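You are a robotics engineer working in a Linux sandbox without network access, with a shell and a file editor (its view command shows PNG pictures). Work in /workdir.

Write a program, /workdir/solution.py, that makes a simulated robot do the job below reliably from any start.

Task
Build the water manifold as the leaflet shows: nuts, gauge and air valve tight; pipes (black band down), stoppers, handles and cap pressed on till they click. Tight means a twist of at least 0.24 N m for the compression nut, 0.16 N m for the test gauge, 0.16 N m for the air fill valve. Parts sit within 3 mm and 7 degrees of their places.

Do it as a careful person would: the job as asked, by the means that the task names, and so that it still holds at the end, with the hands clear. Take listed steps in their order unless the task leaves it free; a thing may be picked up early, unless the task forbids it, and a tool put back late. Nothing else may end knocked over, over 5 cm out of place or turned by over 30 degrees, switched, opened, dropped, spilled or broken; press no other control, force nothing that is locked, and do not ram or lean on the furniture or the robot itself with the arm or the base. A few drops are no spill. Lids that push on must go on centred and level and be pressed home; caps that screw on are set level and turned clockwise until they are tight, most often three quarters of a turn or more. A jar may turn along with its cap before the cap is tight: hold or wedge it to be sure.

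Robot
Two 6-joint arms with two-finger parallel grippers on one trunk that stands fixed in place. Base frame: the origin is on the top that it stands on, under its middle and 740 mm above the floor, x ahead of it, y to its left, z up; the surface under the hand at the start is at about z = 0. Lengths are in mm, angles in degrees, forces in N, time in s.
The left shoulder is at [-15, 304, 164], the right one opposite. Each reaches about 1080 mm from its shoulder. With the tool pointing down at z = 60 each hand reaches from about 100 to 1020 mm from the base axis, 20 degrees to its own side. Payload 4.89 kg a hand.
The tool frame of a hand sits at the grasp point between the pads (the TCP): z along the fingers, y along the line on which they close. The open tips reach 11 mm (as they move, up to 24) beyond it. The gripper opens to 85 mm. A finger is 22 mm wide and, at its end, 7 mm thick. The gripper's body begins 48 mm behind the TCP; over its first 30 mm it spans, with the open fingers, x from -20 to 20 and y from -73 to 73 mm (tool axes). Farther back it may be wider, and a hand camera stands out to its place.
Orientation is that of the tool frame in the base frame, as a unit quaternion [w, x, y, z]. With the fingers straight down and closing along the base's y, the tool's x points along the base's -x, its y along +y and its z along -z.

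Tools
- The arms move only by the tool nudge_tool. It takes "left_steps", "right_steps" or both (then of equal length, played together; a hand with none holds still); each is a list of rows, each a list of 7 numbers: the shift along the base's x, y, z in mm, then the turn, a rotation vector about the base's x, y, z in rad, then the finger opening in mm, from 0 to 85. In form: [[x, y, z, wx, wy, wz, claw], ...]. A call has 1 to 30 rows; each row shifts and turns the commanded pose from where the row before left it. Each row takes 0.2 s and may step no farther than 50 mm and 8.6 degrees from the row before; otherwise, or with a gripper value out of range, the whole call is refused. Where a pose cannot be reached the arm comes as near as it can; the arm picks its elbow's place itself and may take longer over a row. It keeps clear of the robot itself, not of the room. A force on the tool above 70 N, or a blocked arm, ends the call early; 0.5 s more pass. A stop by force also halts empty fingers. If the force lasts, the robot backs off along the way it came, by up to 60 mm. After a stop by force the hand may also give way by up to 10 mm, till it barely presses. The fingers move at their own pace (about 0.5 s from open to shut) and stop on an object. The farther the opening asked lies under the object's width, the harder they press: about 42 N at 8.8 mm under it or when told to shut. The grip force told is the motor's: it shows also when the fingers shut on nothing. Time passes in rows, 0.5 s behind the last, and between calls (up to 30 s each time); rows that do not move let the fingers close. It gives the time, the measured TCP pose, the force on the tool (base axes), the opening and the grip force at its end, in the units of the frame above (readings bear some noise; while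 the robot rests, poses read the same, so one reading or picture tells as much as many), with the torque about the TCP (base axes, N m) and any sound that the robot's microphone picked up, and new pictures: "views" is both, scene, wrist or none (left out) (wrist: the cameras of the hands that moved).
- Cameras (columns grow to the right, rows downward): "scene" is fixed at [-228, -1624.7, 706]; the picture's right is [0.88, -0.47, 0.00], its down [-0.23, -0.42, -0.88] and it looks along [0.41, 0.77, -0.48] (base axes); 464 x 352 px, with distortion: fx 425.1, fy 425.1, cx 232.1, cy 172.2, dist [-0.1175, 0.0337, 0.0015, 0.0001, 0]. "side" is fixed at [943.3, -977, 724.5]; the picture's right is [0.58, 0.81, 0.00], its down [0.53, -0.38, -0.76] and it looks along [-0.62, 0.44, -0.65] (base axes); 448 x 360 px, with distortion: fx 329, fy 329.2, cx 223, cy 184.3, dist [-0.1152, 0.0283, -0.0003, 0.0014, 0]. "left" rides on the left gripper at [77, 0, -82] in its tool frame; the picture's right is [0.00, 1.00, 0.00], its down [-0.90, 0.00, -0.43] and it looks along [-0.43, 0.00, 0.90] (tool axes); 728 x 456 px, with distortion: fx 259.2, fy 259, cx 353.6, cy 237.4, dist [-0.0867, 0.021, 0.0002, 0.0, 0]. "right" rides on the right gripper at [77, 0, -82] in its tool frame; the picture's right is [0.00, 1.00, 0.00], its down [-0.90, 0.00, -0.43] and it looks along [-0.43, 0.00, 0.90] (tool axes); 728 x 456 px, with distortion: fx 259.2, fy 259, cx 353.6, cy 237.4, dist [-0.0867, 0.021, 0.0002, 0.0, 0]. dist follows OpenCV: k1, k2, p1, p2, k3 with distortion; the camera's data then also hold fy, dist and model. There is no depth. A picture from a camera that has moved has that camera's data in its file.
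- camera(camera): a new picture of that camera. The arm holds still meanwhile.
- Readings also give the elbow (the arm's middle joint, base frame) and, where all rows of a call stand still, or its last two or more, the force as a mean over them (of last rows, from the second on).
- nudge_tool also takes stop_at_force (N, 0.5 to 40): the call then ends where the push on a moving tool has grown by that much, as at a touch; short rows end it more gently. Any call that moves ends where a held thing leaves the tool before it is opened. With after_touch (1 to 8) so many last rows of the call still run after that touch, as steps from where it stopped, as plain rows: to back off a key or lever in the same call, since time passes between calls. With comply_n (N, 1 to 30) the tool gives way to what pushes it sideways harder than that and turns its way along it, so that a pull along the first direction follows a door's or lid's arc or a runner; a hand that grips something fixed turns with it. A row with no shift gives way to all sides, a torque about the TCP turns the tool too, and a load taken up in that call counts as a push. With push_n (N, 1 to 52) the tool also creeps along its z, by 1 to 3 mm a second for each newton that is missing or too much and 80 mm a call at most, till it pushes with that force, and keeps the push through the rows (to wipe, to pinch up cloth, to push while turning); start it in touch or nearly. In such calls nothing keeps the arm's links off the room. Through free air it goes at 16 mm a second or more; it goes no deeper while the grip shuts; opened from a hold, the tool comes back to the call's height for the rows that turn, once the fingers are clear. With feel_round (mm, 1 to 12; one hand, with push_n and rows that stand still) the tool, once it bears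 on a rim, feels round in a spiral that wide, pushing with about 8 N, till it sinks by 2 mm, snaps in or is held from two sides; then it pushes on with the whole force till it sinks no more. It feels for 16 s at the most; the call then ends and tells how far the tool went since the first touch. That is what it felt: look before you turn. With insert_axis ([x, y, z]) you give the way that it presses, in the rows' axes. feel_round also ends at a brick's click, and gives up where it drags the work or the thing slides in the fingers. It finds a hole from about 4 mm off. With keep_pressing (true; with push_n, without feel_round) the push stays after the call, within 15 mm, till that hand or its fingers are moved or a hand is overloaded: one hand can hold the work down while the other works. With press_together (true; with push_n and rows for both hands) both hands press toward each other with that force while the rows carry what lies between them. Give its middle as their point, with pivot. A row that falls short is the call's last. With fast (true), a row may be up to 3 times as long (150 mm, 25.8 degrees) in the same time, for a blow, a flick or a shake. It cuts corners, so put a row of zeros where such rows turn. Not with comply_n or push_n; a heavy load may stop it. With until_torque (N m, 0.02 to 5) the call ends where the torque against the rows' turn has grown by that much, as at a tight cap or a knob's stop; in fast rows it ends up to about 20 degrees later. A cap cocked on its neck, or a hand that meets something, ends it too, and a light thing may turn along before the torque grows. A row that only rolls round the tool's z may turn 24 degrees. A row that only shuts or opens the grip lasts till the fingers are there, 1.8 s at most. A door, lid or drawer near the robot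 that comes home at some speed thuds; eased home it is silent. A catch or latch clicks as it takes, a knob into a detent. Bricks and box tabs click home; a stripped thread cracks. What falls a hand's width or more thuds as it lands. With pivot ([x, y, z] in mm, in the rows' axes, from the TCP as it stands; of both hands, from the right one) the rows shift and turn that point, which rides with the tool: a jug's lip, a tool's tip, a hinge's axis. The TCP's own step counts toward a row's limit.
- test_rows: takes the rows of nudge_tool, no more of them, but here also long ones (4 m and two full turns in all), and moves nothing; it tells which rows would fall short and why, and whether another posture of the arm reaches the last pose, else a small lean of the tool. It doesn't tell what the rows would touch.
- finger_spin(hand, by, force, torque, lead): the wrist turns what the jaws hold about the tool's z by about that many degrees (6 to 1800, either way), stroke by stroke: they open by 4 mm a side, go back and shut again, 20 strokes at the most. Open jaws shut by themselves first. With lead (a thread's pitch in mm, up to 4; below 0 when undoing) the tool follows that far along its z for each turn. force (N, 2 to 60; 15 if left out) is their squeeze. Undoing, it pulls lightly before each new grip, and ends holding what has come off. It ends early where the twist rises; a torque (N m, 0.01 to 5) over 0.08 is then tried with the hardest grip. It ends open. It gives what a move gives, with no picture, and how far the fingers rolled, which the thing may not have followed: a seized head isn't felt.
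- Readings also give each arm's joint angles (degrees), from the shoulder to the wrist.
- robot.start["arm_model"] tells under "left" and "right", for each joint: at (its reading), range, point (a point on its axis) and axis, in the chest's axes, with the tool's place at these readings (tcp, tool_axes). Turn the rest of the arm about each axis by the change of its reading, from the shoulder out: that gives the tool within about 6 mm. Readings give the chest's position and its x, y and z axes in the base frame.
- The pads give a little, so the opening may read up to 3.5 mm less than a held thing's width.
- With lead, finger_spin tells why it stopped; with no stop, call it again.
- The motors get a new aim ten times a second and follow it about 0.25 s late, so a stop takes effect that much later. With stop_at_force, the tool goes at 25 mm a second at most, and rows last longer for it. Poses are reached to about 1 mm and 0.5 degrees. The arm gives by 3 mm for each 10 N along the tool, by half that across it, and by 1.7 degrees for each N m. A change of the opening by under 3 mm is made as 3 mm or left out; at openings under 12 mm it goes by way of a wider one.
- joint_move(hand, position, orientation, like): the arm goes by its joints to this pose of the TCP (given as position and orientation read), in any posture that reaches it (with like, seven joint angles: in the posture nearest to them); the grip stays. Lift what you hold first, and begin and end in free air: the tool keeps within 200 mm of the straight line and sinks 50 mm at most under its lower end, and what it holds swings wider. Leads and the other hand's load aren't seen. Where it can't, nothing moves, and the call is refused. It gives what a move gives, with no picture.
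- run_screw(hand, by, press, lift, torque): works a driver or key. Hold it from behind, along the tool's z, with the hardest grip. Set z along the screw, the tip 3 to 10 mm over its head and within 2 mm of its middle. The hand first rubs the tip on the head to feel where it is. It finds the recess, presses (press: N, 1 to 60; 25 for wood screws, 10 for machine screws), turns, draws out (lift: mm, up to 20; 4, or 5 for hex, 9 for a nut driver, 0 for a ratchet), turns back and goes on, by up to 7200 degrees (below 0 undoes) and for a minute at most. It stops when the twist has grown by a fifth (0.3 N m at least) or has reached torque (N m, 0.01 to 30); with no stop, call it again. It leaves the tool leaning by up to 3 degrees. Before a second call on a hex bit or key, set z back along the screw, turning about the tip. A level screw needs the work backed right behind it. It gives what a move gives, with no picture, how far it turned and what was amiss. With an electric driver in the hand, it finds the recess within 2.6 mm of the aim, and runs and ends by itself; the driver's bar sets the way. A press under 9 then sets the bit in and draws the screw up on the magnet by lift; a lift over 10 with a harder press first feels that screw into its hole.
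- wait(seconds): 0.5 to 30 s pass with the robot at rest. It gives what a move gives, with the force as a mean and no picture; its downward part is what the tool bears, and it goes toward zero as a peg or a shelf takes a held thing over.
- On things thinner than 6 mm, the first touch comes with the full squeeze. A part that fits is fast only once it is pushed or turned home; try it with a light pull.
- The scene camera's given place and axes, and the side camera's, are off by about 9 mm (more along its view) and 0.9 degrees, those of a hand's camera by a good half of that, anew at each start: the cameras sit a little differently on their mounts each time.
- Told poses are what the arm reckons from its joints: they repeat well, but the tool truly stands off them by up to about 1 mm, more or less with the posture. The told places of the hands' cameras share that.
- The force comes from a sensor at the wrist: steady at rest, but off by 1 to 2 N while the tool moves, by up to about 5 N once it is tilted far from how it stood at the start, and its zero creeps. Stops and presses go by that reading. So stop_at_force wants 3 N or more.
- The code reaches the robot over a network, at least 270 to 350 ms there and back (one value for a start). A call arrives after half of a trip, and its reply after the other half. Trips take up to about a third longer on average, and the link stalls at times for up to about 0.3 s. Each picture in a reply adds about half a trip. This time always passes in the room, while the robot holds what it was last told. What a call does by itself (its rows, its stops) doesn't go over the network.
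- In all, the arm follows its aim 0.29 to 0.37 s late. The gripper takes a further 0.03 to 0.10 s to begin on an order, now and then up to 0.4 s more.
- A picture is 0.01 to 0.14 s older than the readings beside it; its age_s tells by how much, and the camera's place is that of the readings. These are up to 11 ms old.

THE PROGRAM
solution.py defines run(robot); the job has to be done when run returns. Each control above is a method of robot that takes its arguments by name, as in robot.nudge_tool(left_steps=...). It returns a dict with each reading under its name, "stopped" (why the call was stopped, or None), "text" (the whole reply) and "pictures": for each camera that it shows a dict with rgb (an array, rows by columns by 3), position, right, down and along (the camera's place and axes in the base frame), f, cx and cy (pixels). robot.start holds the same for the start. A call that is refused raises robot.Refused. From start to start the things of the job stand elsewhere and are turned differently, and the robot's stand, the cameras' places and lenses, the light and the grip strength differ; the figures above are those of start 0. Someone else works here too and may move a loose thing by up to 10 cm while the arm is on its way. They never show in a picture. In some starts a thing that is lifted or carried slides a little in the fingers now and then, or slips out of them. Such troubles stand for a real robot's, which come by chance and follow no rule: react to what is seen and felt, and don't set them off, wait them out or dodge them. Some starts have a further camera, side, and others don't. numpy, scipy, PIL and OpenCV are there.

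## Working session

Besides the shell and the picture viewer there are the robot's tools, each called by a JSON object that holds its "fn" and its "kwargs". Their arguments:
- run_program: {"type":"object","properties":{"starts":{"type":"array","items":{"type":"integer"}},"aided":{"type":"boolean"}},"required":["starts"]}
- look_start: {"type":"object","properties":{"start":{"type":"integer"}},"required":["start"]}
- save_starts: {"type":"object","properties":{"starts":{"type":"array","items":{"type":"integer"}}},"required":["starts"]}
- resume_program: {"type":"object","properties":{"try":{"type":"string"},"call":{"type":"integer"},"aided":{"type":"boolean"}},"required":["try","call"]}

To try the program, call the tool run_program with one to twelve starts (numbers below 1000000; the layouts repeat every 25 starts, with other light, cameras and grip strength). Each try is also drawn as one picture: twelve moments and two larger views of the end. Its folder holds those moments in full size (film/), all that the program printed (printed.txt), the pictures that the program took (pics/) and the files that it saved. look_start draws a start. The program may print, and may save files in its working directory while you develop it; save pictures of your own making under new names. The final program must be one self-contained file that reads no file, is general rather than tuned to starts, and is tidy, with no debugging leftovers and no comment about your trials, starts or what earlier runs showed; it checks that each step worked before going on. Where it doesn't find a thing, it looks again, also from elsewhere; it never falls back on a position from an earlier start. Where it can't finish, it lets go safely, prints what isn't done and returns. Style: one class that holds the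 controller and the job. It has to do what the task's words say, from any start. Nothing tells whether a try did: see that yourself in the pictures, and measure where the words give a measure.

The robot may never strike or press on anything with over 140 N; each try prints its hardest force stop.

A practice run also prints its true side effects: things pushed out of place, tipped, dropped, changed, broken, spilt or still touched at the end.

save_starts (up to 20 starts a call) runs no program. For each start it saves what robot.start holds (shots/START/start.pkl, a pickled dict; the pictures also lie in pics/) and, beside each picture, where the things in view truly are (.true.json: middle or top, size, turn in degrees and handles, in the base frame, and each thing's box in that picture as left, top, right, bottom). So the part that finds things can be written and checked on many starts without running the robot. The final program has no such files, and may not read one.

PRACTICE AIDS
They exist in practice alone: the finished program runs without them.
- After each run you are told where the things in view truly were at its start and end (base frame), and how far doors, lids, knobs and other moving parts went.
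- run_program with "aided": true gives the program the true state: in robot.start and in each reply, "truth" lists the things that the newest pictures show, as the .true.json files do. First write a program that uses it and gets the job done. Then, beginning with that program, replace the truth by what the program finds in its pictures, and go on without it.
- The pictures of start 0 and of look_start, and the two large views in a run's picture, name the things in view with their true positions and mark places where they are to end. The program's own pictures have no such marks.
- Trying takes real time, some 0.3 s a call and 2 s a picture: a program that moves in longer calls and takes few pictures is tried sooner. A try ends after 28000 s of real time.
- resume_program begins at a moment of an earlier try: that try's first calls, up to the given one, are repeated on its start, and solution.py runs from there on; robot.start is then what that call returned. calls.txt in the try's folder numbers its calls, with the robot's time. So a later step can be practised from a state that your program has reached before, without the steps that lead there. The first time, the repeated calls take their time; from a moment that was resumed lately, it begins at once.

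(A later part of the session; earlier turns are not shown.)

```bash
cd /workdir; sed -n 420,863p src/p1.py
```

```text
def nearest_edges(view, pixels, normals, width):
    """How far along each normal the picture has an edge, and how clear that edge is."""
    offsets = np.arange(-width - 1, width + 1.01, 0.5)
    profile = 0
    for side in (-1, 0, 1):
        spots = pixels[:, None] + normals[:, None] * offsets[:, None] + side * normals[:, None, ::-1] * [1, -1]
        profile += cv2.remap(view.image, spots.astype(np.float32), None, cv2.INTER_LINEAR) / 3
    slope = norm(profile[:, 2:] - profile[:, :-2], axis=2)
    before, here, after, offsets = slope[:, :-2], slope[:, 1:-1], slope[:, 2:], offsets[2:-2]
    merit = ((here >= after) & (here > before)) * np.sqrt(here) * np.exp(-(offsets / width) ** 2)
    best = np.arange(len(pixels)), merit.argmax(1)
    before, here, after, found = before[best], here[best], after[best], merit[best] > 0
    between = 0.25 * (before - after) / np.minimum(before - 2 * here + after, -1e-6)
    return offsets[best[1]] + between * found, np.clip((here - 0.04) / 0.16, 0, 1) * found


def fit(views, model, place, spread, widths, step, start=None):
    """Fits the values from which place(values, view) makes the model's pose.

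    The values are expected within spread of zero. Returns them with the share of the model's
    edges that the pictures confirm."""
    values = np.zeros(len(spread)) if start is None else start
    stiffness, quality = 1 / np.square(spread), 0.0
    for width in widths:
        matches, weights = [], []
        for view in views:
            frame = place(values, view)
            points, directions = visible_edges(model, apply(inv(frame), view.eye[:3, 3]), step)
            pixels = project(view, apply(frame, points))
            seen = sample(view, view.mat, pixels, 6)[1]
            if seen.sum() < 5:
                continue
            points, pixels = points[seen], pixels[seen]
            normals = (project(view, apply(frame, points + 0.1 * directions[seen])) - pixels)[:, ::-1] * [1, -1]
            normals /= norm(normals, axis=1, keepdims=True) + 1e-9
            offsets, clearness = nearest_edges(view, pixels, normals, width)
            matches.append((view, points, normals, pixels + normals * offsets[:, None]))
            weights.append(clearness)
        if not matches:
            return values, 0.0

        def misses(trial):
            return np.concatenate([np.sum((project(view, apply(place(trial, view), points)) - found) * normals, 1)
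                                   for view, points, normals, found in matches])

        weights, miss, change = np.concatenate(weights), misses(values), np.zeros(len(values))
        slopes = np.array([misses(values + unit / 100) - miss for unit in np.eye(len(values))]).T * 100
        for _ in range(5):
            trust = weights / (1 + ((miss + slopes @ change) / (0.3 * width)) ** 2)
            change = -np.linalg.solve(slopes.T @ (slopes * trust[:, None]) + np.diag(stiffness),
                                      slopes.T @ (trust * miss) + stiffness * values)
        values = values + change
        quality = np.mean(weights * (abs(miss + slopes @ change) < 0.8))
    return values, quality


def slid(frame, values, centre=None):
    """A pose shifted by x and y, turned by an angle about centre, and perhaps raised."""
    centre = frame[:3, 3] if centre is None else centre
    return shifted(spun(frame, centre, values[2:3])[0], [values[0], values[1], sum(values[3:])])


def fit_on_table(views, model, frame, spread, widths, step, centre=None):
    values, quality = fit(views, model, lambda trial, view: slid(frame, trial, centre), spread, widths, step)
    return slid(frame, values[:3], centre), quality


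def tone_names(tones):
    """The names of the colours of pixels, given by their hue and light beside the mat's."""
    warm, cool, light = np.moveaxis(tones - [0.12, 0.17, 0], -1, 0)
    sector = np.searchsorted([-140, -65, -28, 55], heading([warm, cool]))
    return np.where(np.hypot(warm, cool) < 0.17, np.where(light > -0.05, "white", "black"),
                    np.array(["blue", "brass", "copper", "red", "blue"])[sector])


def tone_of(tones):
    return str(tone_names(tones.mean(0)))


def recognise(view, blob, unknown, corner):
    """The part that fits a patch of the picture best, or None.

    blob and unknown are masks of a window with its top left at corner."""
    window = np.s_[corner[1]:corner[1] + blob.shape[0], corner[0]:corner[0] + blob.shape[1]]
    tone = tone_of(view.tone[window][blob & ~view.mat[window]])
    centre = np.argwhere(blob).mean(0)[::-1] + corner

    def overlap(kind, frame):
        drawn = silhouette(view, KINDS[kind].model.solids, frame, corner, blob.shape)
        shown = drawn & ~unknown
        if shown.sum() <= 0.7 * drawn.sum():
            return 0.0, centre
        return (shown & blob).sum() / (shown | blob).sum(), np.argwhere(shown).mean(0)[::-1] + corner

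    guesses = []
    for kind, spec in KINDS.items():
        for rest in rests(kind) if tone in spec.tones else ():
            if rest == "inverted" and (kind in ENDS_ALIKE or (kind, tone) == ("gauge", "white")):
                continue
            level = spec.side if rest == "lying" else spec.height / 2
            spot = on_level(view, centre, level)
            for yaw in range(0, 360, 15) if rest == "lying" or kind == "handle" else (0,):
                frame = resting(kind, rest, *spot[:2], yaw)
                share, drawn_centre = overlap(kind, frame)
                if share < 0.08:
                    break
                frame = shifted(frame, spot - on_level(view, drawn_centre, level))
                guesses.append((overlap(kind, frame)[0] + 0.04 * (rest == rests(kind)[0]), kind, frame))
    guesses.sort(key=lambda guess: -guess[0])
    tried, fits = [], [(0.0, None)]
    for share, kind, frame in guesses:
        if share < max(0.6, guesses[0][0] - 0.15) or len(tried) == 5:
            break
        if any(kind == other and np.trace(frame[:3, :3].T @ turned) > 2.6 for other, turned in tried):
            continue
        tried.append((kind, frame[:3, :3]))
        part = make_part(kind, tone, frame)
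        part.range = norm(middle(part) - view.eye[:3, 3])
        part.pose, quality = fit_on_table([view], KINDS[kind].model, frame, (3, 3, 10),
                                          (3, 2, 1.5, 1.2), part.range / 250, middle(part))
        share = overlap(kind, part.pose)[0]
        part.score = share + 0.5 * quality
        if share > 0.66 and quality > 0.3 and part.score > 0.93:
            fits.append((part.score + part.range / 2500 * (rest_of(frame) == rests(kind)[0]), part))
    return max(fits, key=lambda found: found[0])[1]


def find_parts(view, unknown, around):
    """The parts that lie on the mat outside the unknown area, within reach of around."""
    count, labels, stats, centres = cv2.connectedComponentsWithStats((~view.mat & ~unknown).astype(np.uint8))
    parts = []
    for label in range(1, count):
        left, top, width, height, area = stats[label]
        spot = on_level(view, centres[label], 10)
        distance = norm(spot - view.eye[:3, 3])
        pixel = distance / view.lens[0, 0]
        cut = min(left, top, view.size[1] - left - width, view.size[0] - top - height) < 2
        if cut or distance > 620 or norm(spot[:2] - around[:2]) > 640 or not 70 < area * pixel ** 2 < 12000:
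            continue
        pad = max(width, height) // 3 + 4
        corner = np.maximum([left - pad, top - pad], 0)
        window = np.s_[corner[1]:top + height + pad, corner[0]:left + width + pad]
        blob = binary_fill_holes(labels[window] == label)
        runs_on = (unknown & ~view.mat)[window][grown(blob, 1) & ~blob].mean() > 0.15
        part = not runs_on and recognise(view, blob, unknown[window], corner)
        if part:
            parts.append(part)
    return parts


# ---------------------------------------------------------------- parts in any pose

def colour_clues(view, tones, hidden):
    """1 where a picture shows one of the tones outside the hidden area, -1 on mat and wood, else 0."""
    if {"white", "black"} & set(tones):
        tones = ("white", "black")
    wood = np.min([norm(view.tone[..., :2] - hue, axis=2) for hue in ([0.33, -0.08], [0.43, -0.18])], 0) < 0.11
    ground = view.mat | wood
    coloured = binary_opening(np.isin(tone_names(view.tone), tones) & ~ground & ~hidden, np.ones((3, 3)))
    return (coloured - 1.0 * ~grown(~ground, 1)).astype(np.float32)


def coloured_patches(view, clues, kind):
    """Places of the patches of its colour that could be a part of this kind."""
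    count, labels, stats, centres = cv2.connectedComponentsWithStats((clues > 0).astype(np.uint8))
    bulk, places = 2 * KINDS[kind].radius * KINDS[kind].height, []
    for label in range(1, count):
        place = on_level(view, centres[label], 20)
        distance = norm(place - view.eye[:3, 3])
        area = stats[label, cv2.CC_STAT_AREA] * (distance / view.lens[0, 0]) ** 2
        if distance < 520 and 0.2 * bulk < area < 2 * bulk + 2500:
            places.append(place)
    return places


def covering_poses(views, clues, kind, place, chance):
    """Poses near a place in which a part lies on its colour in all pictures, found by a random climb."""
    centre = KINDS[kind].height / 2 * UP
    skin = np.vstack(KINDS[kind].model.skins)
    skin = 0.9 * (chance.permutation(skin)[:90] - centre)
    layers_seen = [cv2.GaussianBlur(layer, (0, 0), 1.5) for layer in clues]

    def merit(points):
        samples = [sample(view, layer, project(view, points)) for view, layer in zip(views, layers_seen)]
        return np.mean([values * seen for values, seen in samples], 0) - (points[..., 2] < -1)

    def merits(places, turns):
        return merit(places[..., None, :] + skin @ np.swapaxes(turns, -1, -2)).mean(-1)

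    places = place * [1, 1, 0] + chance.uniform([-55, -55, 3], [55, 55, 90], (100000, 3))
    places = chance.choice(places[np.argsort(-merit(places))[:int(KINDS[kind].height * 6)]], 2500)
    turns = Rotation.random(len(places), chance).as_matrix()
    best = np.argsort(-merits(places, turns))[:32]
    places, turns = places[best], turns[best]
    for spread in np.geomspace(1, 0.06, 16):
        steps = chance.normal(0, spread, (32, 20, 6)) * np.linspace(0, 1, 20)[:, None] ** 0.5
        places = places[:, None] + steps[..., :3] * (3 + KINDS[kind].height / 12)
        turns = Rotation.from_rotvec(0.5 * steps[..., 3:].reshape(-1, 3)).as_matrix().reshape(32, 20, 3, 3) @ turns[:, None]
        scores = merits(places, turns)
        best = np.arange(32), scores.argmax(1)
        places, turns, scores = places[best], turns[best], scores[best]
    return [pose(places[k] - turns[k] @ centre, 0, turns[k]) for k in np.argsort(-scores)]


def locate(views, clues, kind, place, chance):
    """The part of this kind that the pictures show near a place, resting on the mat or not; or None."""
    spec, centre = KINDS[kind], pose(KINDS[kind].height / 2 * UP)

    def cover(frame):
        gain = area = 0
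        for view, layer in zip(views, clues):
            drawn = silhouette(view, spec.model.solids, frame)
            gain += layer[drawn & ~view.fingers].sum() - (layer[grown(drawn, 3) & ~drawn] > 0).sum()
            area += (drawn & ~view.fingers).sum()
        return gain / max(area, 100)

    tried, fits, widths = [], [(0.0, None)], (4, 3, 2, 1.5, 1.2)
    for guess in covering_poses(views, clues, kind, place, chance):
        axis = guess[:3, 2]
        if len(tried) == 5 or any(max(axis @ other, -axis @ other * (kind in ENDS_ALIKE)) > 0.9 for other in tried):
            continue
        tried.append(axis)
        middle_frame = guess @ centre
        values, quality = fit(views, spec.model, lambda trial, _: middle_frame @ twist(trial) @ inv(centre),
                              (2, 2, 2, 8, 8, 8), widths, 1.2)
        options = [(True, middle_frame @ twist(values) @ inv(centre), quality)]
        for rest in rests(kind) if middle_frame[2, 3] < max(spec.side, spec.height / 2) + 6 else ():
            yaw = heading(axis) + 90 if rest == "lying" else heading(guess[:, 0])
            frame = resting(kind, rest, *middle_frame[:2, 3], yaw)
            options.append((False, *fit_on_table(views, spec.model, frame, (3, 3, 15), widths, 1.2, middle_frame[:3, 3])))
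        for stray, frame, quality in options:
            share = cover(frame)
            if share > 0.3 and quality > 0.25:
                part = make_part(kind, None, frame, 0.7 * share + 0.7 * quality)
                part.stray = stray
                fits.append((part.score - 0.07 * stray, part))
    return max(fits, key=lambda found: found[0])[1]


def upside_down(views, part):
    """Whether the foot is at the other end of a pipe, told by its band, or of a nut or cap, by their bore."""
    def shade(outline, z):
        pixels = project(view, apply(frame, layers((outline, z))))
        return np.median(cv2.remap(view.image, pixels[None].astype(np.float32), None, cv2.INTER_LINEAR).mean(2))

    evidence = 0.0
    for view in views:
        for sign, frame in ((1, part.pose), (-1, upended(part.kind, part.pose))):
            eye = apply(inv(frame), view.eye[:3, 3])
            facing = -eye[2] / norm(eye)
            if part.kind == "pipe":
                flank = circle(7.5)[circle(1) @ eye[:2] > 0.6 * norm(eye[:2])]
                shades = np.array([shade(flank, z) for z in np.arange(12, 27, 0.5)])
                evidence += sign * (np.minimum(shades[:-10], shades[10:]) - shades[5:-5]).max()
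            elif facing > 0.25:
                rim, bore = (14.8, 11) if part.kind == "nut" else (5.5, 1.5)
                evidence += sign * facing * (shade(circle(rim), 0) - shade(circle(bore), 0) - 0.17)
    return evidence < 0


# ---------------------------------------------------------------- the table from above

CELL = 5.0
TABLE = np.stack(np.meshgrid(np.arange(-250, 900, CELL), np.arange(-1300, 1000, CELL), [0.0],
                             indexing="ij"), -1)[:, :, 0]


def cells_of(points):
    cells = np.clip((points[..., :2] - TABLE[0, 0, :2]) / CELL + 0.5, 0, np.array(TABLE.shape[:2]) - 1)
    return tuple(np.moveaxis(cells.astype(int), -1, 0))


def from_above(view, layer, height=0.0):
    """A layer of the picture as a map of the table at a height, and where it is seen."""
    points = TABLE + height * UP
    values, seen = sample(view, layer, project(view, points))
    seen &= norm(points - view.eye[:3, 3], axis=2) < 900
    return values & seen, seen


def best_matches(layer, rectangles, yaws, count):
    """(score, pose) where a pattern of (x0, x1, y0, y1, weight) rectangles agrees with a map."""
    offsets = np.stack(np.meshgrid(*[np.arange(-48, 49) * CELL] * 2, indexing="ij"), -1)
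    scores, matches = [], []
    for yaw in yaws:
        x, y = np.moveaxis(offsets @ turn("z", yaw)[:2, :2], -1, 0)
        pattern = sum(weight * ((x >= x0) & (x <= x1) & (y >= y0) & (y <= y1))
                      for x0, x1, y0, y1, weight in rectangles).astype(np.float32)
        scores.append(cv2.filter2D(layer.astype(np.float32), -1, pattern / abs(pattern).sum(),
                                   borderType=cv2.BORDER_CONSTANT))
    scores = np.array(scores)
    for _ in range(count):
        k, i, j = np.unravel_index(scores.argmax(), scores.shape)
        matches.append((scores[k, i, j], pose(TABLE[i, j], yaws[k])))
        scores[:, max(i - 4, 0):i + 5, max(j - 4, 0):j + 5] = -1
    return matches


def bare_share(view, solids, frame):
    """How much of the place where these solids should be seen shows the bare mat."""
    inner = ~grown(~silhouette(view, solids, frame), 1) & ~view.fingers
    return (inner & view.mat).sum() / max(inner.sum(), 30)


def find_board(views, model, taken=False):
    """(quality, pose) of the best fit of a model on a wooden board, off the part of the map that is taken."""
    (x0, y0, _), (x1, y1, _) = model.solids[0].min(0), model.solids[0].max(0)
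    votes = 0
    for view in views:
        wood = from_above(view, ~view.mat & (view.tone[..., 1] < 0.08), 15)[0]
        votes = votes + 1.0 * wood - from_above(view, view.mat, 15)[0]
    pattern = [(x0 - 20, x1 + 20, y0 - 20, y1 + 20, -1.5), (x0, x1, y0, y1, 2.5)]
    fits = [(0.0, None)]
    for score, frame in best_matches(np.where(taken, 0, np.sign(votes)), pattern, range(0, 180, 5), 4):
        shown = [sample(view, view.mat, project(view, apply(frame, model.skins[0])))[1].mean() for view in views]
        guesses = spun(frame, apply(frame, [(x0 + x1) / 2, (y0 + y1) / 2, 0]), (0, 180))
        for k in np.argsort(shown)[-3:]:
            for guess in guesses if score > 0.45 and shown[k] > 0.7 else ():
                found, quality = fit_on_table([views[k]], model, guess, (8, 8, 4, 4), (8, 6, 4, 3, 2, 1.5), 5)
                fits.append((quality - 2 * bare_share(views[k], model.solids[:1], found), found))
    return max(fits, key=lambda found: found[0])


def settle(view, model, frame):
    """(quality, pose) of the best fit of a model that is within about 15 mm of frame."""
    fits = [fit_on_table([view], model, shifted(frame, [x, y, 0]), (6, 6, 3, 4), (8, 6, 4, 3, 2, 1.5), 6)[::-1]
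            for x in (-10, 0, 10) for y in (-10, 0, 10)]
    return max(fits, key=lambda found: found[0])


def find_easel(bare, seen, behind):
    """(score, pose) of the foot of the easel that stands behind a place, facing the robot."""
    near = (abs(TABLE[..., 1] - behind[1]) < 420) & (TABLE[..., 0] > behind[0] + 100)
    pattern = [(-25, 60, -240, 240, -1), (0, 60, -210, 210, 1), (0, 30, -210, 210, 1)]
    return best_matches((seen - 2.0 * bare) * near, pattern, np.arange(-24, 25, 1.5), 1)[0]


# ---------------------------------------------------------------- the arms

JOINT_RANGE = np.array([[-165, -90, 12, -60, 15, -170], [165, 107, 157, 222, 165, 170]])


def arm_geometry(start, name):
    """Link lengths from the robot's arm model; the left arm is the right one mirrored."""
    model, chest = start["arm_model"][name], np.array(start["chest position"])
    points, axes = np.array(model["point"]) + chest, np.array(model["axis"])
    side = np.sign(-points[0, 1])
    lateral = axes[1] * side
    return Record(name=name, base=points[0], mirror=np.array([1, side, 1]),
                  upper=norm(np.cross(points[3] - points[1], lateral)),
                  fore=norm(np.cross(points[4] - points[3], lateral)),
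                  offset=(points[5] - points[0]) @ lateral,
                  wrist=(points[5] - points[6]) @ axes[5] * side,
                  hand=(model["tcp"] + chest - points[5]) @ np.array(model["tool_axes"])[2])


def dot(a, b):
    return np.sum(a * b, -1)


def joints_for(arm, tools):
    """The six joint angles for each tool pose, with the elbow up; NaN where there are none."""
    x, z = tools[..., :3, 0] * arm.mirror, tools[..., :3, 2] * arm.mirror
    wrist = (tools[..., :3, 3] - arm.base) * arm.mirror - arm.hand * z
    with np.errstate(invalid="ignore", divide="ignore"):
        pan = np.arctan2(wrist[..., 1], wrist[..., 0]) - np.arcsin(arm.offset / norm(wrist[..., :2], axis=-1))
        outward = np.stack([np.cos(pan), np.sin(pan), 0 * pan], -1)
        lateral = np.cross(UP, outward)
        link = np.cross(z, lateral)
        link /= norm(link, axis=-1, keepdims=True)
        out, rise = dot(wrist - arm.wrist * link, outward), wrist[..., 2] - arm.wrist * link[..., 2]
        elbow = np.arccos((out ** 2 + rise ** 2 - arm.upper ** 2 - arm.fore ** 2) / (2 * arm.upper * arm.fore))
        lift = np.arctan2(out, rise) - np.arctan2(arm.fore * np.sin(elbow), arm.upper + arm.fore * np.cos(elbow))
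        return np.degrees(np.stack([pan, lift, elbow, lift + elbow + np.arctan2(link[..., 2], dot(link, outward)),
                                    np.arccos(dot(z, lateral)),
                                    np.arctan2(dot(np.cross(x, link), z), -dot(link, x))], -1))


def posture(arm, joints):
    """Tool poses for rows of joint angles, and (from, to, radius) capsules.

    These cover the links from the shoulder to the hand and, the last two, the shoulder's housing."""
    pan, lift, elbow, bend, swing, roll = np.radians(joints).T[..., None]
    outward = np.hstack([np.cos(pan), np.sin(pan), 0 * pan])
    lateral = np.cross(UP, outward)

    def way(angle):
        return outward * np.sin(angle) + UP * np.cos(angle)

    link = way(lift + elbow - bend + np.pi / 2)
    z = lateral * np.cos(swing) + np.cross(lateral, link) * np.sin(swing)
    x = (-link * np.cos(roll) - np.cross(z, link) * np.sin(roll)) * arm.mirror
    crook = arm.upper * way(lift)
    end = crook + arm.fore * way(lift + elbow)
    knob = end + arm.offset * lateral
    wrist = knob + arm.wrist * link
    rim = 180 * lateral - 50 * UP
    links = [(0 * lateral, 150 * lateral, 62), (138 * lateral, crook + 138 * lateral, 50),
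             (crook + 150 * lateral, crook, 58), (crook + 7 * lateral, end + 7 * lateral, 42),
             (end - 15 * lateral, knob, 46), (knob - 25 * link, wrist, 46), (wrist - 25 * z, wrist + 70 * z, 46),
             (125 * lateral, 138 * lateral, 66), (rim - 35 * outward, rim + 35 * outward, 22)]
    tools = np.tile(np.eye(4), (len(joints), 1, 1))
    tools[:, :3] = np.stack([x, np.cross(z * arm.mirror, x), z * arm.mirror,
                             arm.base + (wrist + arm.hand * z) * arm.mirror], -1)
    return tools, [(arm.base + a * arm.mirror, arm.base + b * arm.mirror, radius) for a, b, radius in links]


def beads(links):
    """Spheres along capsules: centres for each posture, and radii."""
    centres, radii = [], []
    for a, b, radius in links:
        for share in np.linspace(0, 1, int(norm(b[0] - a[0]) / 30) + 2):
            centres.append(a + share * (b - a))
            radii.append(radius)
    return np.stack(centres, 1), np.array(radii)


def capsule_distance(centres, radii, a, b, radius):
    """For each posture, the least distance of its spheres from a capsule."""
    a, along = np.reshape(a, (-1, 1, 3)), np.reshape(np.subtract(b, a), (-1, 1, 3))
    share = np.clip(dot(centres - a, along) / dot(along, along), 0, 1)
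    return (norm(centres - a - share[..., None] * along, axis=-1) - radii).min(1) - radius


FAR = 30.0


def block_distance(centres, radii, blocks):
    """For each posture, the least distance of its spheres from the blocks, up to FAR."""
    least = np.full(len(centres), FAR)
    low, high = (centres - radii[:, None]).min(1) - FAR, (centres + radii[:, None]).max(1) + FAR
    for item in blocks:
        centre = item.frame[:3, 3]
        near = np.flatnonzero(((low < centre + item.extent) & (high > centre - item.extent)).all(1))
        posture_of, sphere = np.nonzero(centres[near, :, 2] - radii < centre[2] + item.extent[2] + FAR)
        if len(sphere):
            beyond = abs((centres[near[posture_of], sphere] - centre) @ item.frame[:3, :3]) - item.half
            side = norm(beyond[:, :2].clip(0), axis=1) + beyond[:, :2].max(1).clip(None, 0) - item.rounding
            top = beyond[:, 2]
            distance = np.hypot(side.clip(0), top.clip(0)) + np.maximum(side, top).clip(None, 0)
            np.minimum.at(least, near[posture_of], distance - radii[sphere])
    return least
```

```bash
cd /workdir; sed -n 1,470p src/p2.py
```

```text
def carried(tools, spheres):
    """Centres and radii of spheres that ride with the tool, for each of its poses."""
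    return spheres[:, :3] @ tools[:, :3, :3].transpose(0, 2, 1) + tools[:, None, :3, 3], spheres[:, 3]


def joined(*groups):
    return np.concatenate([group[0] for group in groups], 1), np.concatenate([group[1] for group in groups])


def apart(a, b):
    """Distance and angle between poses."""
    trace = np.sum(a[..., :3, :3] * b[..., :3, :3], (-1, -2))
    return norm(a[..., :3, 3] - b[..., :3, 3], axis=-1), np.degrees(np.arccos(np.clip((trace - 1) / 2, -1, 1)))


def gap_to(point, part):
    return block_distance(np.reshape(point, (1, 1, 3)), np.zeros(1), part_blocks(part.kind, part.pose))[0]


def foot_blocks(arm):
    frame = pose(arm.base * [1, 1, 0])
    return [post(frame, 75, 0, 90), post(frame, 62, 0, 226)]


MAST_POLE = ([-5, 0, 80], [-150, 0, 700], 25)
MAST_FOOT = [post(pose(), 50, 0, 105), block(pose(), -90, 72, -25, 25, 72, 108)]
PARKED = np.array([[pan, -15, 95, 80, 90, 0] for pan in (-155.0, -110.0, -60.0)])
STEP, STEP_ANGLE = 48.0, 8.4
SNUG, ROOMY = 2.5, 15.0
GRASP_TILTS = (2, 12, -13, 22, -22, 35, -35, 45, -45, 55, -55)


# ---------------------------------------------------------------- grasps and places

def pinch(centre, height, tilt, width, tall=False):
    """The tool pose that takes what stands at centre, with its lowest corner at height.

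    A low thing is taken near that corner, a tall one nearer the middle of the pads."""
    low = -1.0 if tilt >= 0 else 1.0
    upright = 1 - abs(tilt) / 45
    inset = 11 * (max(0, np.cos(np.radians(2 * tilt))) if tall else upright * abs(upright))
    corner = np.array([centre[0] - low * inset, centre[1], height])
    return pose(corner - down(tilt) @ [low * 11, 0, tip(width)], 0, down(tilt))


def grasps(part, cramped):
    """Groups of tool poses that all hold the part alike, each with its cost.

    Where it is cramped, the fingers open less and may take the part with their edges."""
    spec, rest, groups = KINDS[part.kind], rest_of(part.pose), []
    if rest == "lying":
        centre, height = apply(part.pose, spec.lying * UP), max(1.8, spec.side - 10)
        yaw = heading(part.pose[:, 2])
        ways = [([yaw], spec.width, centre), ([yaw + 180], spec.width, centre)]
        if spec.height < 42:
            ways += [([yaw - 90, yaw + 90], (spec.height, spec.height), middle(part))]
    else:
        centre, yaw = middle(part), heading(part.pose[:, 0])
        height = part.pose[2, 3] + spec.standing if rest == "standing" else max(1.8, spec.height - 20)
        ways = [(np.arange(0, 360, 15), spec.width, centre)]
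        if part.kind == "handle":
            ways = [([yaw - 90, yaw + 90], spec.width, centre), ([yaw, yaw + 180], (14, 14), centre)]
    for yaws, width, centre in ways:
        proper = width == spec.width
        opening = round(width[1] + 6) if cramped else spec.opening if proper else round(width[1] + 14)
        for tilt, aside in [(tilt, 0) for tilt in GRASP_TILTS] + [(2, -6), (2, 8)] * bool(cramped):
            tools = spun(shifted(pinch(centre, height, tilt, width[0]), [aside, 0, 0]), centre, yaws)
            groups.append(Record(tools=tools, width=width, proper=proper, opening=opening,
                                 cost=abs(tilt) / 18 + max(0, -tilt) / 60 + abs(aside) / 3 + 3 * (not proper)))
    return groups


def rough_grasps(part):
    """Groups of grasps across or along the axis of a part in any pose; they only serve to move it."""
    spec, corners, groups = KINDS[part.kind], corners_of(part.kind, part.pose), []
    upright = abs(part.pose[2, 2]) > 0.9
    yaw = heading(part.pose[:, 0 if upright else 2])
    ways = [([yaw, yaw + 180], spec.lying), ([yaw - 90, yaw + 90], spec.height / 2)]
    if upright and part.kind != "handle":
        ways = [(np.arange(0, 360, 15), spec.lying)]
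    for (yaws, along), slide in product(ways, (0, 22, -22, 40) if part.kind == "pipe" else (0,)):
        width = max(np.ptp(apply(pose(yaw=-yaw), corners)[:, 1]) for yaw in yaws)
        askew = abs(width - np.array([2 * spec.radius, 2 * spec.side, spec.height])).min()
        centre = apply(part.pose, (along + slide) * UP)
        heights = np.arange(max(corners[:, 2].min() + 1.8, centre[2] - 10), centre[2] - 1, 3) if width < 62 else ()
        for height, tilt, aside in product(heights, (2, 22, -22, 45, -45), (0, 7, -7)):
            tools = spun(shifted(pinch(centre, height, tilt, min(width, 20)), [aside, 0, 0]), centre, yaws)
            groups.append(Record(tools=tools, width=(5, width), opening=round(width + 6),
                                 cost=(askew + height - heights[0] + abs(aside)) / 3 + abs(tilt) / 18 + abs(slide) / 25))
    return groups


def tilt_for(hold):
    """The tilt of the tool at which the held part is upright."""
    return np.degrees(np.arctan2(hold[0, 2], -hold[2, 2]))


def make_site(kind, tone, x, y, entry, seat, *narrows):
    """A place on the manifold: the part's foot meets it at entry and is led down to seat.

    narrows are the depths under entry at which the part is past an edge that it may catch on."""
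    return Record(kind=kind, tone=tone, x=x, y=y, entry=entry, seat=seat, narrows=narrows,
                  name=f"{tone} {kind}" if tone else kind, part=None, turned=0.0, jammed=False)


# For a thread: the height at which the part rests on it and how much further it goes, the height of
# the fingertips over the part's foot, the tilts to try, the longest stroke, and the twists (N m) at
# which the turning slows down and ends.
EASY_TILTS = (0, 20, -20, 35, -35, 45, -45)
THREADS = {
    "nut": Record(loose=65, travel=6, tips=3, tilts=(28, 35, 45, 52, -35, -45), stroke=135, snug=0.3, tight=0.7),
    "valve": Record(loose=59, travel=3, tips=-1, tilts=EASY_TILTS, stroke=180, snug=0.24, tight=0.47),
    "gauge": Record(loose=59, travel=3, tips=24, tilts=EASY_TILTS, stroke=180, snug=0.24, tight=0.55),
}


def job_sites():
    """The places in the order of the leaflet; the middle outlet comes first, while it has room."""
    outlets = sorted(OUTLETS.items(), key=lambda outlet: abs(outlet[1]))
    rounds = [("pipe", BAR_Y, 84, 68, 5), ("ring", BAR_Y, 158, 88, 8), ("nut", BAR_Y, 158, 82, 8, 22),
              ("stopper", BAR_Y, 158, 144, 7), ("handle", VALVE_Y, 58.2, 50.5, 3.5)]
    sites = [make_site(kind, tone, x, *place) for kind, *place in rounds for tone, x in outlets]
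    return sites + [make_site("valve", None, AIR_X, BAR_Y, 63, 59, 1.6),
                    make_site("cap", None, AIR_X, BAR_Y, 96.3, 85.5, 5),
                    make_site("gauge", None, GAUGE_X, BAR_Y, 62, 59, 1)]


def tones_for(site):
    return (site.tone,) if site.kind in ("pipe", "handle") else KINDS[site.kind].tones


def suits(part, site):
    return part.kind == site.kind and part.tone in tones_for(site)


class ManifoldBuilder:
    """Moves the arms, keeps a map of the table and does the job."""

    def __init__(self, robot):
        self.robot, self.reading = robot, robot.start
        self.arms = [arm_geometry(robot.start, name) for name in ("right", "left")]
        for arm, other in zip(self.arms, self.arms[::-1]):
            arm.other, arm.command, arm.gap = other, self.measured(arm), 85
            arm.mount, arm.calibrated, arm.parked, arm.load = np.eye(4), False, False, None
            arm.shunned = []
        self.sites, self.loose = job_sites(), []
        self.manifold = self.rack = self.easel = None
        self.bare, self.seen = np.zeros((2, *TABLE.shape[:2]), bool)
        self.unknown = np.full(TABLE.shape[:2], -200.0)
        self.last_loss, self.sought = None, None
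        self.searches, self.clicks, self.knocks, self.cramped = 0, 0, 0, 0
        self.chance = np.random.default_rng(0)

    # ------------------------------------------------------------ readings and moves

    def measured(self, arm):
        w, x, y, z = self.reading[f"{arm.name}_orientation"]
        return pose(self.reading[f"{arm.name}_position"], 0, Rotation.from_quat([x, y, z, w]).as_matrix())

    def sensed(self, what):
        return np.array(self.reading[f"{self.arm.name}_{what}"])

    def play(self, rows, **options):
        rows = np.array(rows, float).tolist()
        self.reading = self.robot.nudge_tool(**{f"{self.arm.name}_steps": rows}, **options)
        self.arm.gap, self.arm.parked = round(rows[-1][6]), False
        self.clicks += any(sound in str(self.reading.get("heard")) for sound in ("snap", "click"))
        return self.reading["stopped"]

    def follow(self, tools, gap=None, last_gap=None, step=STEP, **options):
        """Sets the gap and moves in straight lines through the poses; tells whether the tool got to the last."""
        arm, rows, poses = self.arm, [], []
        gap = arm.gap if gap is None else gap
        if gap != arm.gap:
            rows, poses = [[0] * 6 + [gap]], [arm.command]
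        for a, b in zip([arm.command, *tools], tools):
            rotation = Rotation.from_matrix(b[:3, :3] @ a[:3, :3].T).as_rotvec()
            count = int(max(norm(b[:3, 3] - a[:3, 3]) / step, np.degrees(norm(rotation)) / STEP_ANGLE)) + 1
            row = np.r_[(b[:3, 3] - a[:3, 3]) / count, rotation / count, gap]
            rows += [row] * count
            poses += [pose(a[:3, 3] + k * row[:3], 0, Rotation.from_rotvec(k * row[3:6]).as_matrix() @ a[:3, :3])
                      for k in range(1, count + 1)]
        if last_gap not in (None, gap):
            rows, poses = rows + [[0] * 6 + [last_gap]], poses + poses[-1:]
        for first in range(0, len(rows), 30):
            stopped = self.play(rows[first:first + 30], **options)
            arm.command = poses[first:first + 30][-1]
            distance, angle = apart(arm.command, self.measured(arm))
            if stopped or distance > 1.2 or angle > 1:
                aim, arm.command = arm.command, self.measured(arm)
                if not stopped and "out of reach" in self.reading["text"] and (distance > 3 or angle > 2):
                    arm.shunned.append(aim)
                    return False
                if stopped:
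                    return False
        return True

    def grip(self, gap):
        self.play([[0] * 6 + [gap]])

    def push(self, force, **options):
        """Presses straight down from where the tool is."""
        rows = [[0] * 6 + [self.arm.gap]] * (1 if options else 8)
        self.play(rows, push_n=force, insert_axis=[0, 0, -1], **options)
        self.arm.command = self.measured(self.arm)

    def align(self, tool):
        """Moves to a pose and takes up what is left of the error."""
        arrived = self.follow([tool])
        if arrived and norm((self.measured(self.arm) - tool)[:2, 3]) > 0.55:
            self.arm.command = self.measured(self.arm)
            arrived = self.follow([tool])
        return arrived

    def holds(self, width):
        return width[0] - 3.6 < self.sensed("finger_gap") < width[1] + 2

    # ------------------------------------------------------------ room to move

    def mounted(self):
        return [site.part for site in self.sites if site.part]

    def obstacles(self, ignore=()):
        blocks = []
        if self.manifold is not None:
            blocks += manifold_blocks(self.manifold)
        if self.rack is not None:
            blocks += [block(self.rack, *limits) for limits in RACK_BOXES]
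            blocks += [post(self.rack, 5, 0, 45, (x, 0)) for x in RACK_PEGS]
        if self.easel is not None:
            blocks += [block(self.easel @ EASEL_LEAN, -4, 30, -218, 218, 0, 305),
                       block(self.easel, 0, 170, -218, 218, 0, 4), block(self.easel, 70, 170, -218, 218, 0, 120)]
        for parts, frame in ((self.loose, np.eye(4)), (self.mounted(), self.manifold)):
            for part in parts:
                if not any(part is other for other in ignore):
                    blocks += part_blocks(part.kind, frame @ part.pose)
        return blocks

    def reachable(self, arm, tools):
        """Which tool poses are within the joints' ranges and away from those that could not be reached."""
        joints = joints_for(arm, tools)
        usable = ((joints > JOINT_RANGE[0]) & (joints < JOINT_RANGE[1])).all(-1)
        for refused in arm.shunned:
            distance, angle = apart(tools, refused)
            usable &= (distance > 20) | (angle > 12)
        return usable

    def rooms(self, arm, tools, gap, load=None, ignore=(), planning=True):
        """For each tool pose, the room toward known things, the robot itself and unknown things.

        While planning, the other arm is taken to be parked."""
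        spheres = hand_spheres(gap)
        if load:
            spheres = np.vstack([spheres, load_spheres(load.part.kind, load.hold)])
        outline = np.vstack([hand_spheres(85)[:4], hand_spheres(85)[4::3]])
        others = posture(arm.other, PARKED[:1] if planning else joints_for(arm.other, arm.other.command[None]))[1]
        others = others[:7] + [(arm.other.base * [1, 1, 0], arm.other.base, 72)]
        blocks, rooms = self.obstacles(ignore) + MAST_FOOT, []
        for chunk in np.array_split(tools, len(tools) // 60 + 1):
            links = posture(arm, joints_for(arm, chunk))[1]
            wrist = beads(links[4:7])
            centres, radii = joined(carried(chunk, spheres), wrist, beads(links[3:4]))
            far_end = joined(carried(chunk, outline), wrist)
            whole = joined(far_end, beads(links[1:4]))
            outside, height = self.unknown[cells_of(centres)], centres[..., 2]
            known = np.min([block_distance(centres, radii, blocks), 8 * block_distance(*beads(links[7:]), blocks),
                            (height + 12 * (radii == 0) - radii).min(1)], 0)
            body = np.min([block_distance(*far_end, foot_blocks(arm)) - 11,
                           capsule_distance(*far_end, *links[0]) - 20,
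                           capsule_distance(*far_end, *links[1]) - 32,
                           capsule_distance(*whole, *MAST_POLE) - 12,
                           *[capsule_distance(*whole, *link) - 35 for link in others]], 0)
            unseen = np.max([outside, (height - 100 + 1.75 * outside) / 2, height - 280], 0) - radii
            rooms.append(np.c_[known, 2 * body + 24 * self.cramped, unseen.min(1) + 6 * self.cramped])
        return np.concatenate(rooms)

    def clearance(self, arm, tools, gap, load=None, ignore=(), planning=True):
        """The least room at each tool pose; negative where it can't be taken."""
        tools = np.array(tools)
        usable = self.reachable(arm, tools)
        room = np.full(usable.shape, -99.0)
        if usable.any():
            room[usable] = self.rooms(arm, tools[usable], gap, load, ignore, planning).min(1)
        return room

    def leg(self, a, b, fineness=1):
        """Tool poses, one row apart, along a straight line between two postures."""
        tools = posture(self.arm, np.linspace(a, b, 25))[0]
        distance, angle = apart(tools[1:], tools[:-1])
        rows = np.r_[0, np.cumsum(np.maximum(distance / STEP, angle / STEP_ANGLE) + 1e-6)]
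        stations = np.linspace(0, rows[-1], (int(rows[-1] * 1.04) + 1) * fineness + 1)
        return posture(self.arm, a + np.interp(stations, rows, np.linspace(0, 1, 25))[:, None] * (b - a))[0]

    def route(self, goal, gap, margin, scatter):
        """The shortest free way over waypoints above, behind and scattered round both ends, or None."""
        arm, ends = self.arm, np.array([self.arm.command, goal])
        nodes = list(ends)
        for end, joints in zip(ends, np.nan_to_num(joints_for(arm, ends))):
            for tool in (end, backed(end, 80), backed(end, 170)):
                nodes += [shifted(tool, (z - tool[2, 3]) * UP) for z in (230, 330) if z > tool[2, 3] + 30]
            nodes += [shifted(end, 60 * UP), backed(end, 80), backed(end, 170)]
            nodes += list(posture(arm, np.array([[joints[0], lift, elbow, lift + elbow, 90, joints[5]]
                                                 for lift, elbow in ((0, 97), (-8, 88), (22, 62))]))[0])
            for x, y, z, yaw in self.chance.uniform([-80, -80, 10, -30], [80, 80, 170, 30], (scatter, 4)):
                nodes.append(pose(end[:3, 3] + [x, y, z], yaw, end[:3, :3]))
        if np.isnan(joints_for(arm, ends)).any():
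            return None
        roomy = self.clearance(arm, nodes[2:], gap, arm.load, planning=False) > margin * 2 / 3
        nodes = np.array(nodes)[np.r_[True, True, roomy]]
        joints, rooms = joints_for(arm, nodes), self.rooms(arm, nodes, gap, arm.load, planning=False)
        if rooms[1, 0] < -3 or not self.reachable(arm, goal):
            return None

        def free(i, j):
            """A leg may be as narrow as its ends, but only near them."""
            tools = self.leg(joints[i], joints[j], 2)[1:]
            need = np.min([rooms[k] - 1.5 + 0.1 * apart(tools, nodes[k])[0][:, None] for k in (i, j)], 0)
            return ((self.reachable(arm, tools) | (apart(tools, arm.command)[0] < 45)).all()
                    and (self.rooms(arm, tools, gap, arm.load, planning=False) >= need.clip(None, margin)).all())

        def length(i, j):
            return norm((joints[i] - joints[j]) * [1.5, 1.5, 1.2, 0.8, 1, 1]) / STEP_ANGLE

        queue, reached = [(0.0, 0.0, [0])], set()
        tests = 0
        while queue and tests < 900:
            _, cost, way = heapq.heappop(queue)
            tests += way[-1] not in reached
            if way[-1] in reached or (len(way) > 1 and not free(*way[-2:])):
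                continue
            if way[-1] == 1:
                legs = [self.leg(joints[i], joints[j]) for i, j in zip(way, way[1:])]
                return list(np.concatenate(legs)[1:])
            reached.add(way[-1])
            for k in set(range(len(joints))) - reached:
                total = cost + length(way[-1], k) + 2
                heapq.heappush(queue, (total + 1.3 * length(k, 1), total, way + [k]))
        return None

    def travel(self, goal, gap=None):
        """Goes to a pose by a free way; the fingers narrow first, if they can, and widen last."""
        arm = self.arm
        gap = arm.gap if gap is None else gap
        for _ in range(3):
            narrow = gap < arm.gap and self.clearance(arm, arm.command, gap) > 1
            on_way = gap if narrow else arm.gap
            way = self.route(goal, on_way, ROOMY, 0) or self.route(goal, on_way, ROOMY / 2, 25)
            if way is None:
                arm.shunned.append(goal)
                return False
            start = arm.command
            if self.follow(way, on_way, gap):
                return True
            if arm.load and not self.holds(arm.load.width):
                return False
            if self.reading["stopped"]:
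                self.back_out([start, *way])
        return False

    def back_out(self, way):
        """Goes back a little along a way on which the arm has met something, and shuns that place."""
        met = np.argmin(sum(apart(np.array(way), self.arm.command)))
        self.follow(way[max(met - 2, 0):max(met, 1)][::-1])
        self.arm.shunned += way[max(met, 1):met + 2]
        self.knocks += 1
        if self.knocks > 4:
            raise RuntimeError("the arm keeps meeting something that it doesn't see")

    def park(self):
        arm = self.arm
        arm.parked = arm.parked or any(self.travel(goal) for goal in posture(arm, PARKED)[0])
        if not arm.parked:
            raise RuntimeError(f"the {arm.name} arm finds no way to a resting place")

    def use(self, arm):
        """Makes this the working arm, with the other out of its way and its camera measured."""
        if not arm.other.parked:
            self.arm = arm.other
            self.park()
        self.arm = arm
        if not arm.calibrated and self.manifold is not None:
            self.calibrate()

    # ------------------------------------------------------------ looking

    def picture(self):
        arm = self.arm
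        picture = self.robot.camera(camera=arm.name)["pictures"][arm.name]
        view = make_view(picture, arm.mount, self.measured(arm), min(float(self.sensed("finger_gap")), 85),
                         5 if arm.calibrated else 18)
        if arm.load:
            load = arm.load
            view.fingers |= grown(silhouette(view, KINDS[load.part.kind].model.solids, view.tool @ load.hold), 8)
        return view

    def look_at(self, target, distance, yaw=None, tilt=0, farther=()):
        """A picture of a place from the best free pose, or None where there is none."""
        arm, tools, costs = self.arm, [], []
        yaws = np.arange(-180, 180, 30)
        for reach, lean in product((distance, *farther), (0, 10, 20, 35, -15, -30)):
            eye_to_tool = np.array([-77, 0, 82]) - reach * np.array([-0.14, 0, 0.99])
            tools.extend(spun(pose(target + down(lean) @ eye_to_tool, 0, down(lean)), target, yaws + (yaw or 0)))
            costs.extend((abs(yaws) * (yaw is not None) + abs(lean - tilt) + (reach - distance) / 5) / 10)
        joints = joints_for(arm, np.array(tools))
        costs = costs + self.effort(arm, joints)
        for k in np.argsort(costs)[:np.isfinite(costs).sum()]:
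            sight = np.linspace(apply(tools[k], [77, 0, -82]), target, 12)[None]
            hidden = min(capsule_distance(sight, 0, *link)[0] for link in posture(arm, joints[k:k + 1])[1][:2]) < 20
            if not hidden and self.clearance(arm, tools[k], 85, arm.load) > ROOMY:
                if self.travel(tools[k], None if arm.load else 85):
                    return self.picture()
        return None

    def effort(self, arm, joints):
        """A cost for the way from where the arm is to each posture."""
        return np.nan_to_num(abs(joints - joints_for(arm, arm.command)).max(-1) / 120, nan=np.inf)

    def chart(self, view):
        """Enters the bare mat that a picture shows; what is neither that nor known is kept clear of."""
        bare, seen = from_above(view, view.mat)
        self.bare |= bare
        self.seen |= seen
        self.outline_unknown()

    def outline_unknown(self):
        known = self.obstacles() + [post(pose(), 80, 0, 9)]
        known += [post(pose(arm.base * [1, 1, 0]), 110, 0, 9) for arm in self.arms]
        unknown = ~self.bare
        unknown[unknown] = block_distance(TABLE[unknown][:, None], np.zeros(1), known) >= FAR
        unknown = binary_opening(unknown, np.ones((7, 7)))
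        self.unknown = CELL * (distance_transform_edt(~unknown) - distance_transform_edt(unknown))

    def manifold_model(self):
        """The manifold as it is built so far; only the pipes are sure enough to be fitted to."""
        solids, covers = list(MANIFOLD.solids), []
        for part in self.mounted():
            placed = [apply(part.pose, corners) for corners in KINDS[part.kind].model.solids]
            (solids if part.kind == "pipe" else covers).extend(placed)
        return shape(solids, covers)

    def rack_model(self):
        pipes = [apply(inv(self.rack) @ part.pose, corners) for part in self.racked()
                 for corners in KINDS["pipe"].model.solids]
        return shape(RACK.solids + pipes)

    def racked(self):
        return [part for part in self.loose if part.racked]

    def track(self, view, model, frame):
        """The pose of a board that was last at frame, or None if the picture doesn't tell."""
        found, quality = fit_on_table([view], model, frame, (4, 4, 2, 2), (6, 4, 3, 2, 1.5), 4)
        if quality > 0.42 and bare_share(view, model.solids[:1], found) < 0.05:
            return found
        quality, found = settle(view, model, frame)
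        if quality > 0.5 and bare_share(view, model.solids[:1], found) < 0.05:
            return found
        quality, found = find_board([view], model)
        return found if quality > 0.55 else None

    def overview(self):
        """Looks over the table from high up until the manifold is found."""
        arm, views = self.arm, []
        for x, y, tilt in ((330, -290, 0), (330, -290, 22), (350, 0, 5), (350, -620, 5), (480, -200, -10)):
            if self.travel(pose([x, y * arm.mirror[1], 400], 0, down(tilt)), None if arm.load else 85):
                views.append(self.picture())
                self.chart(views[-1])
            quality, found = find_board(views, self.manifold_model()) if len(views) > 1 else (0, None)
```

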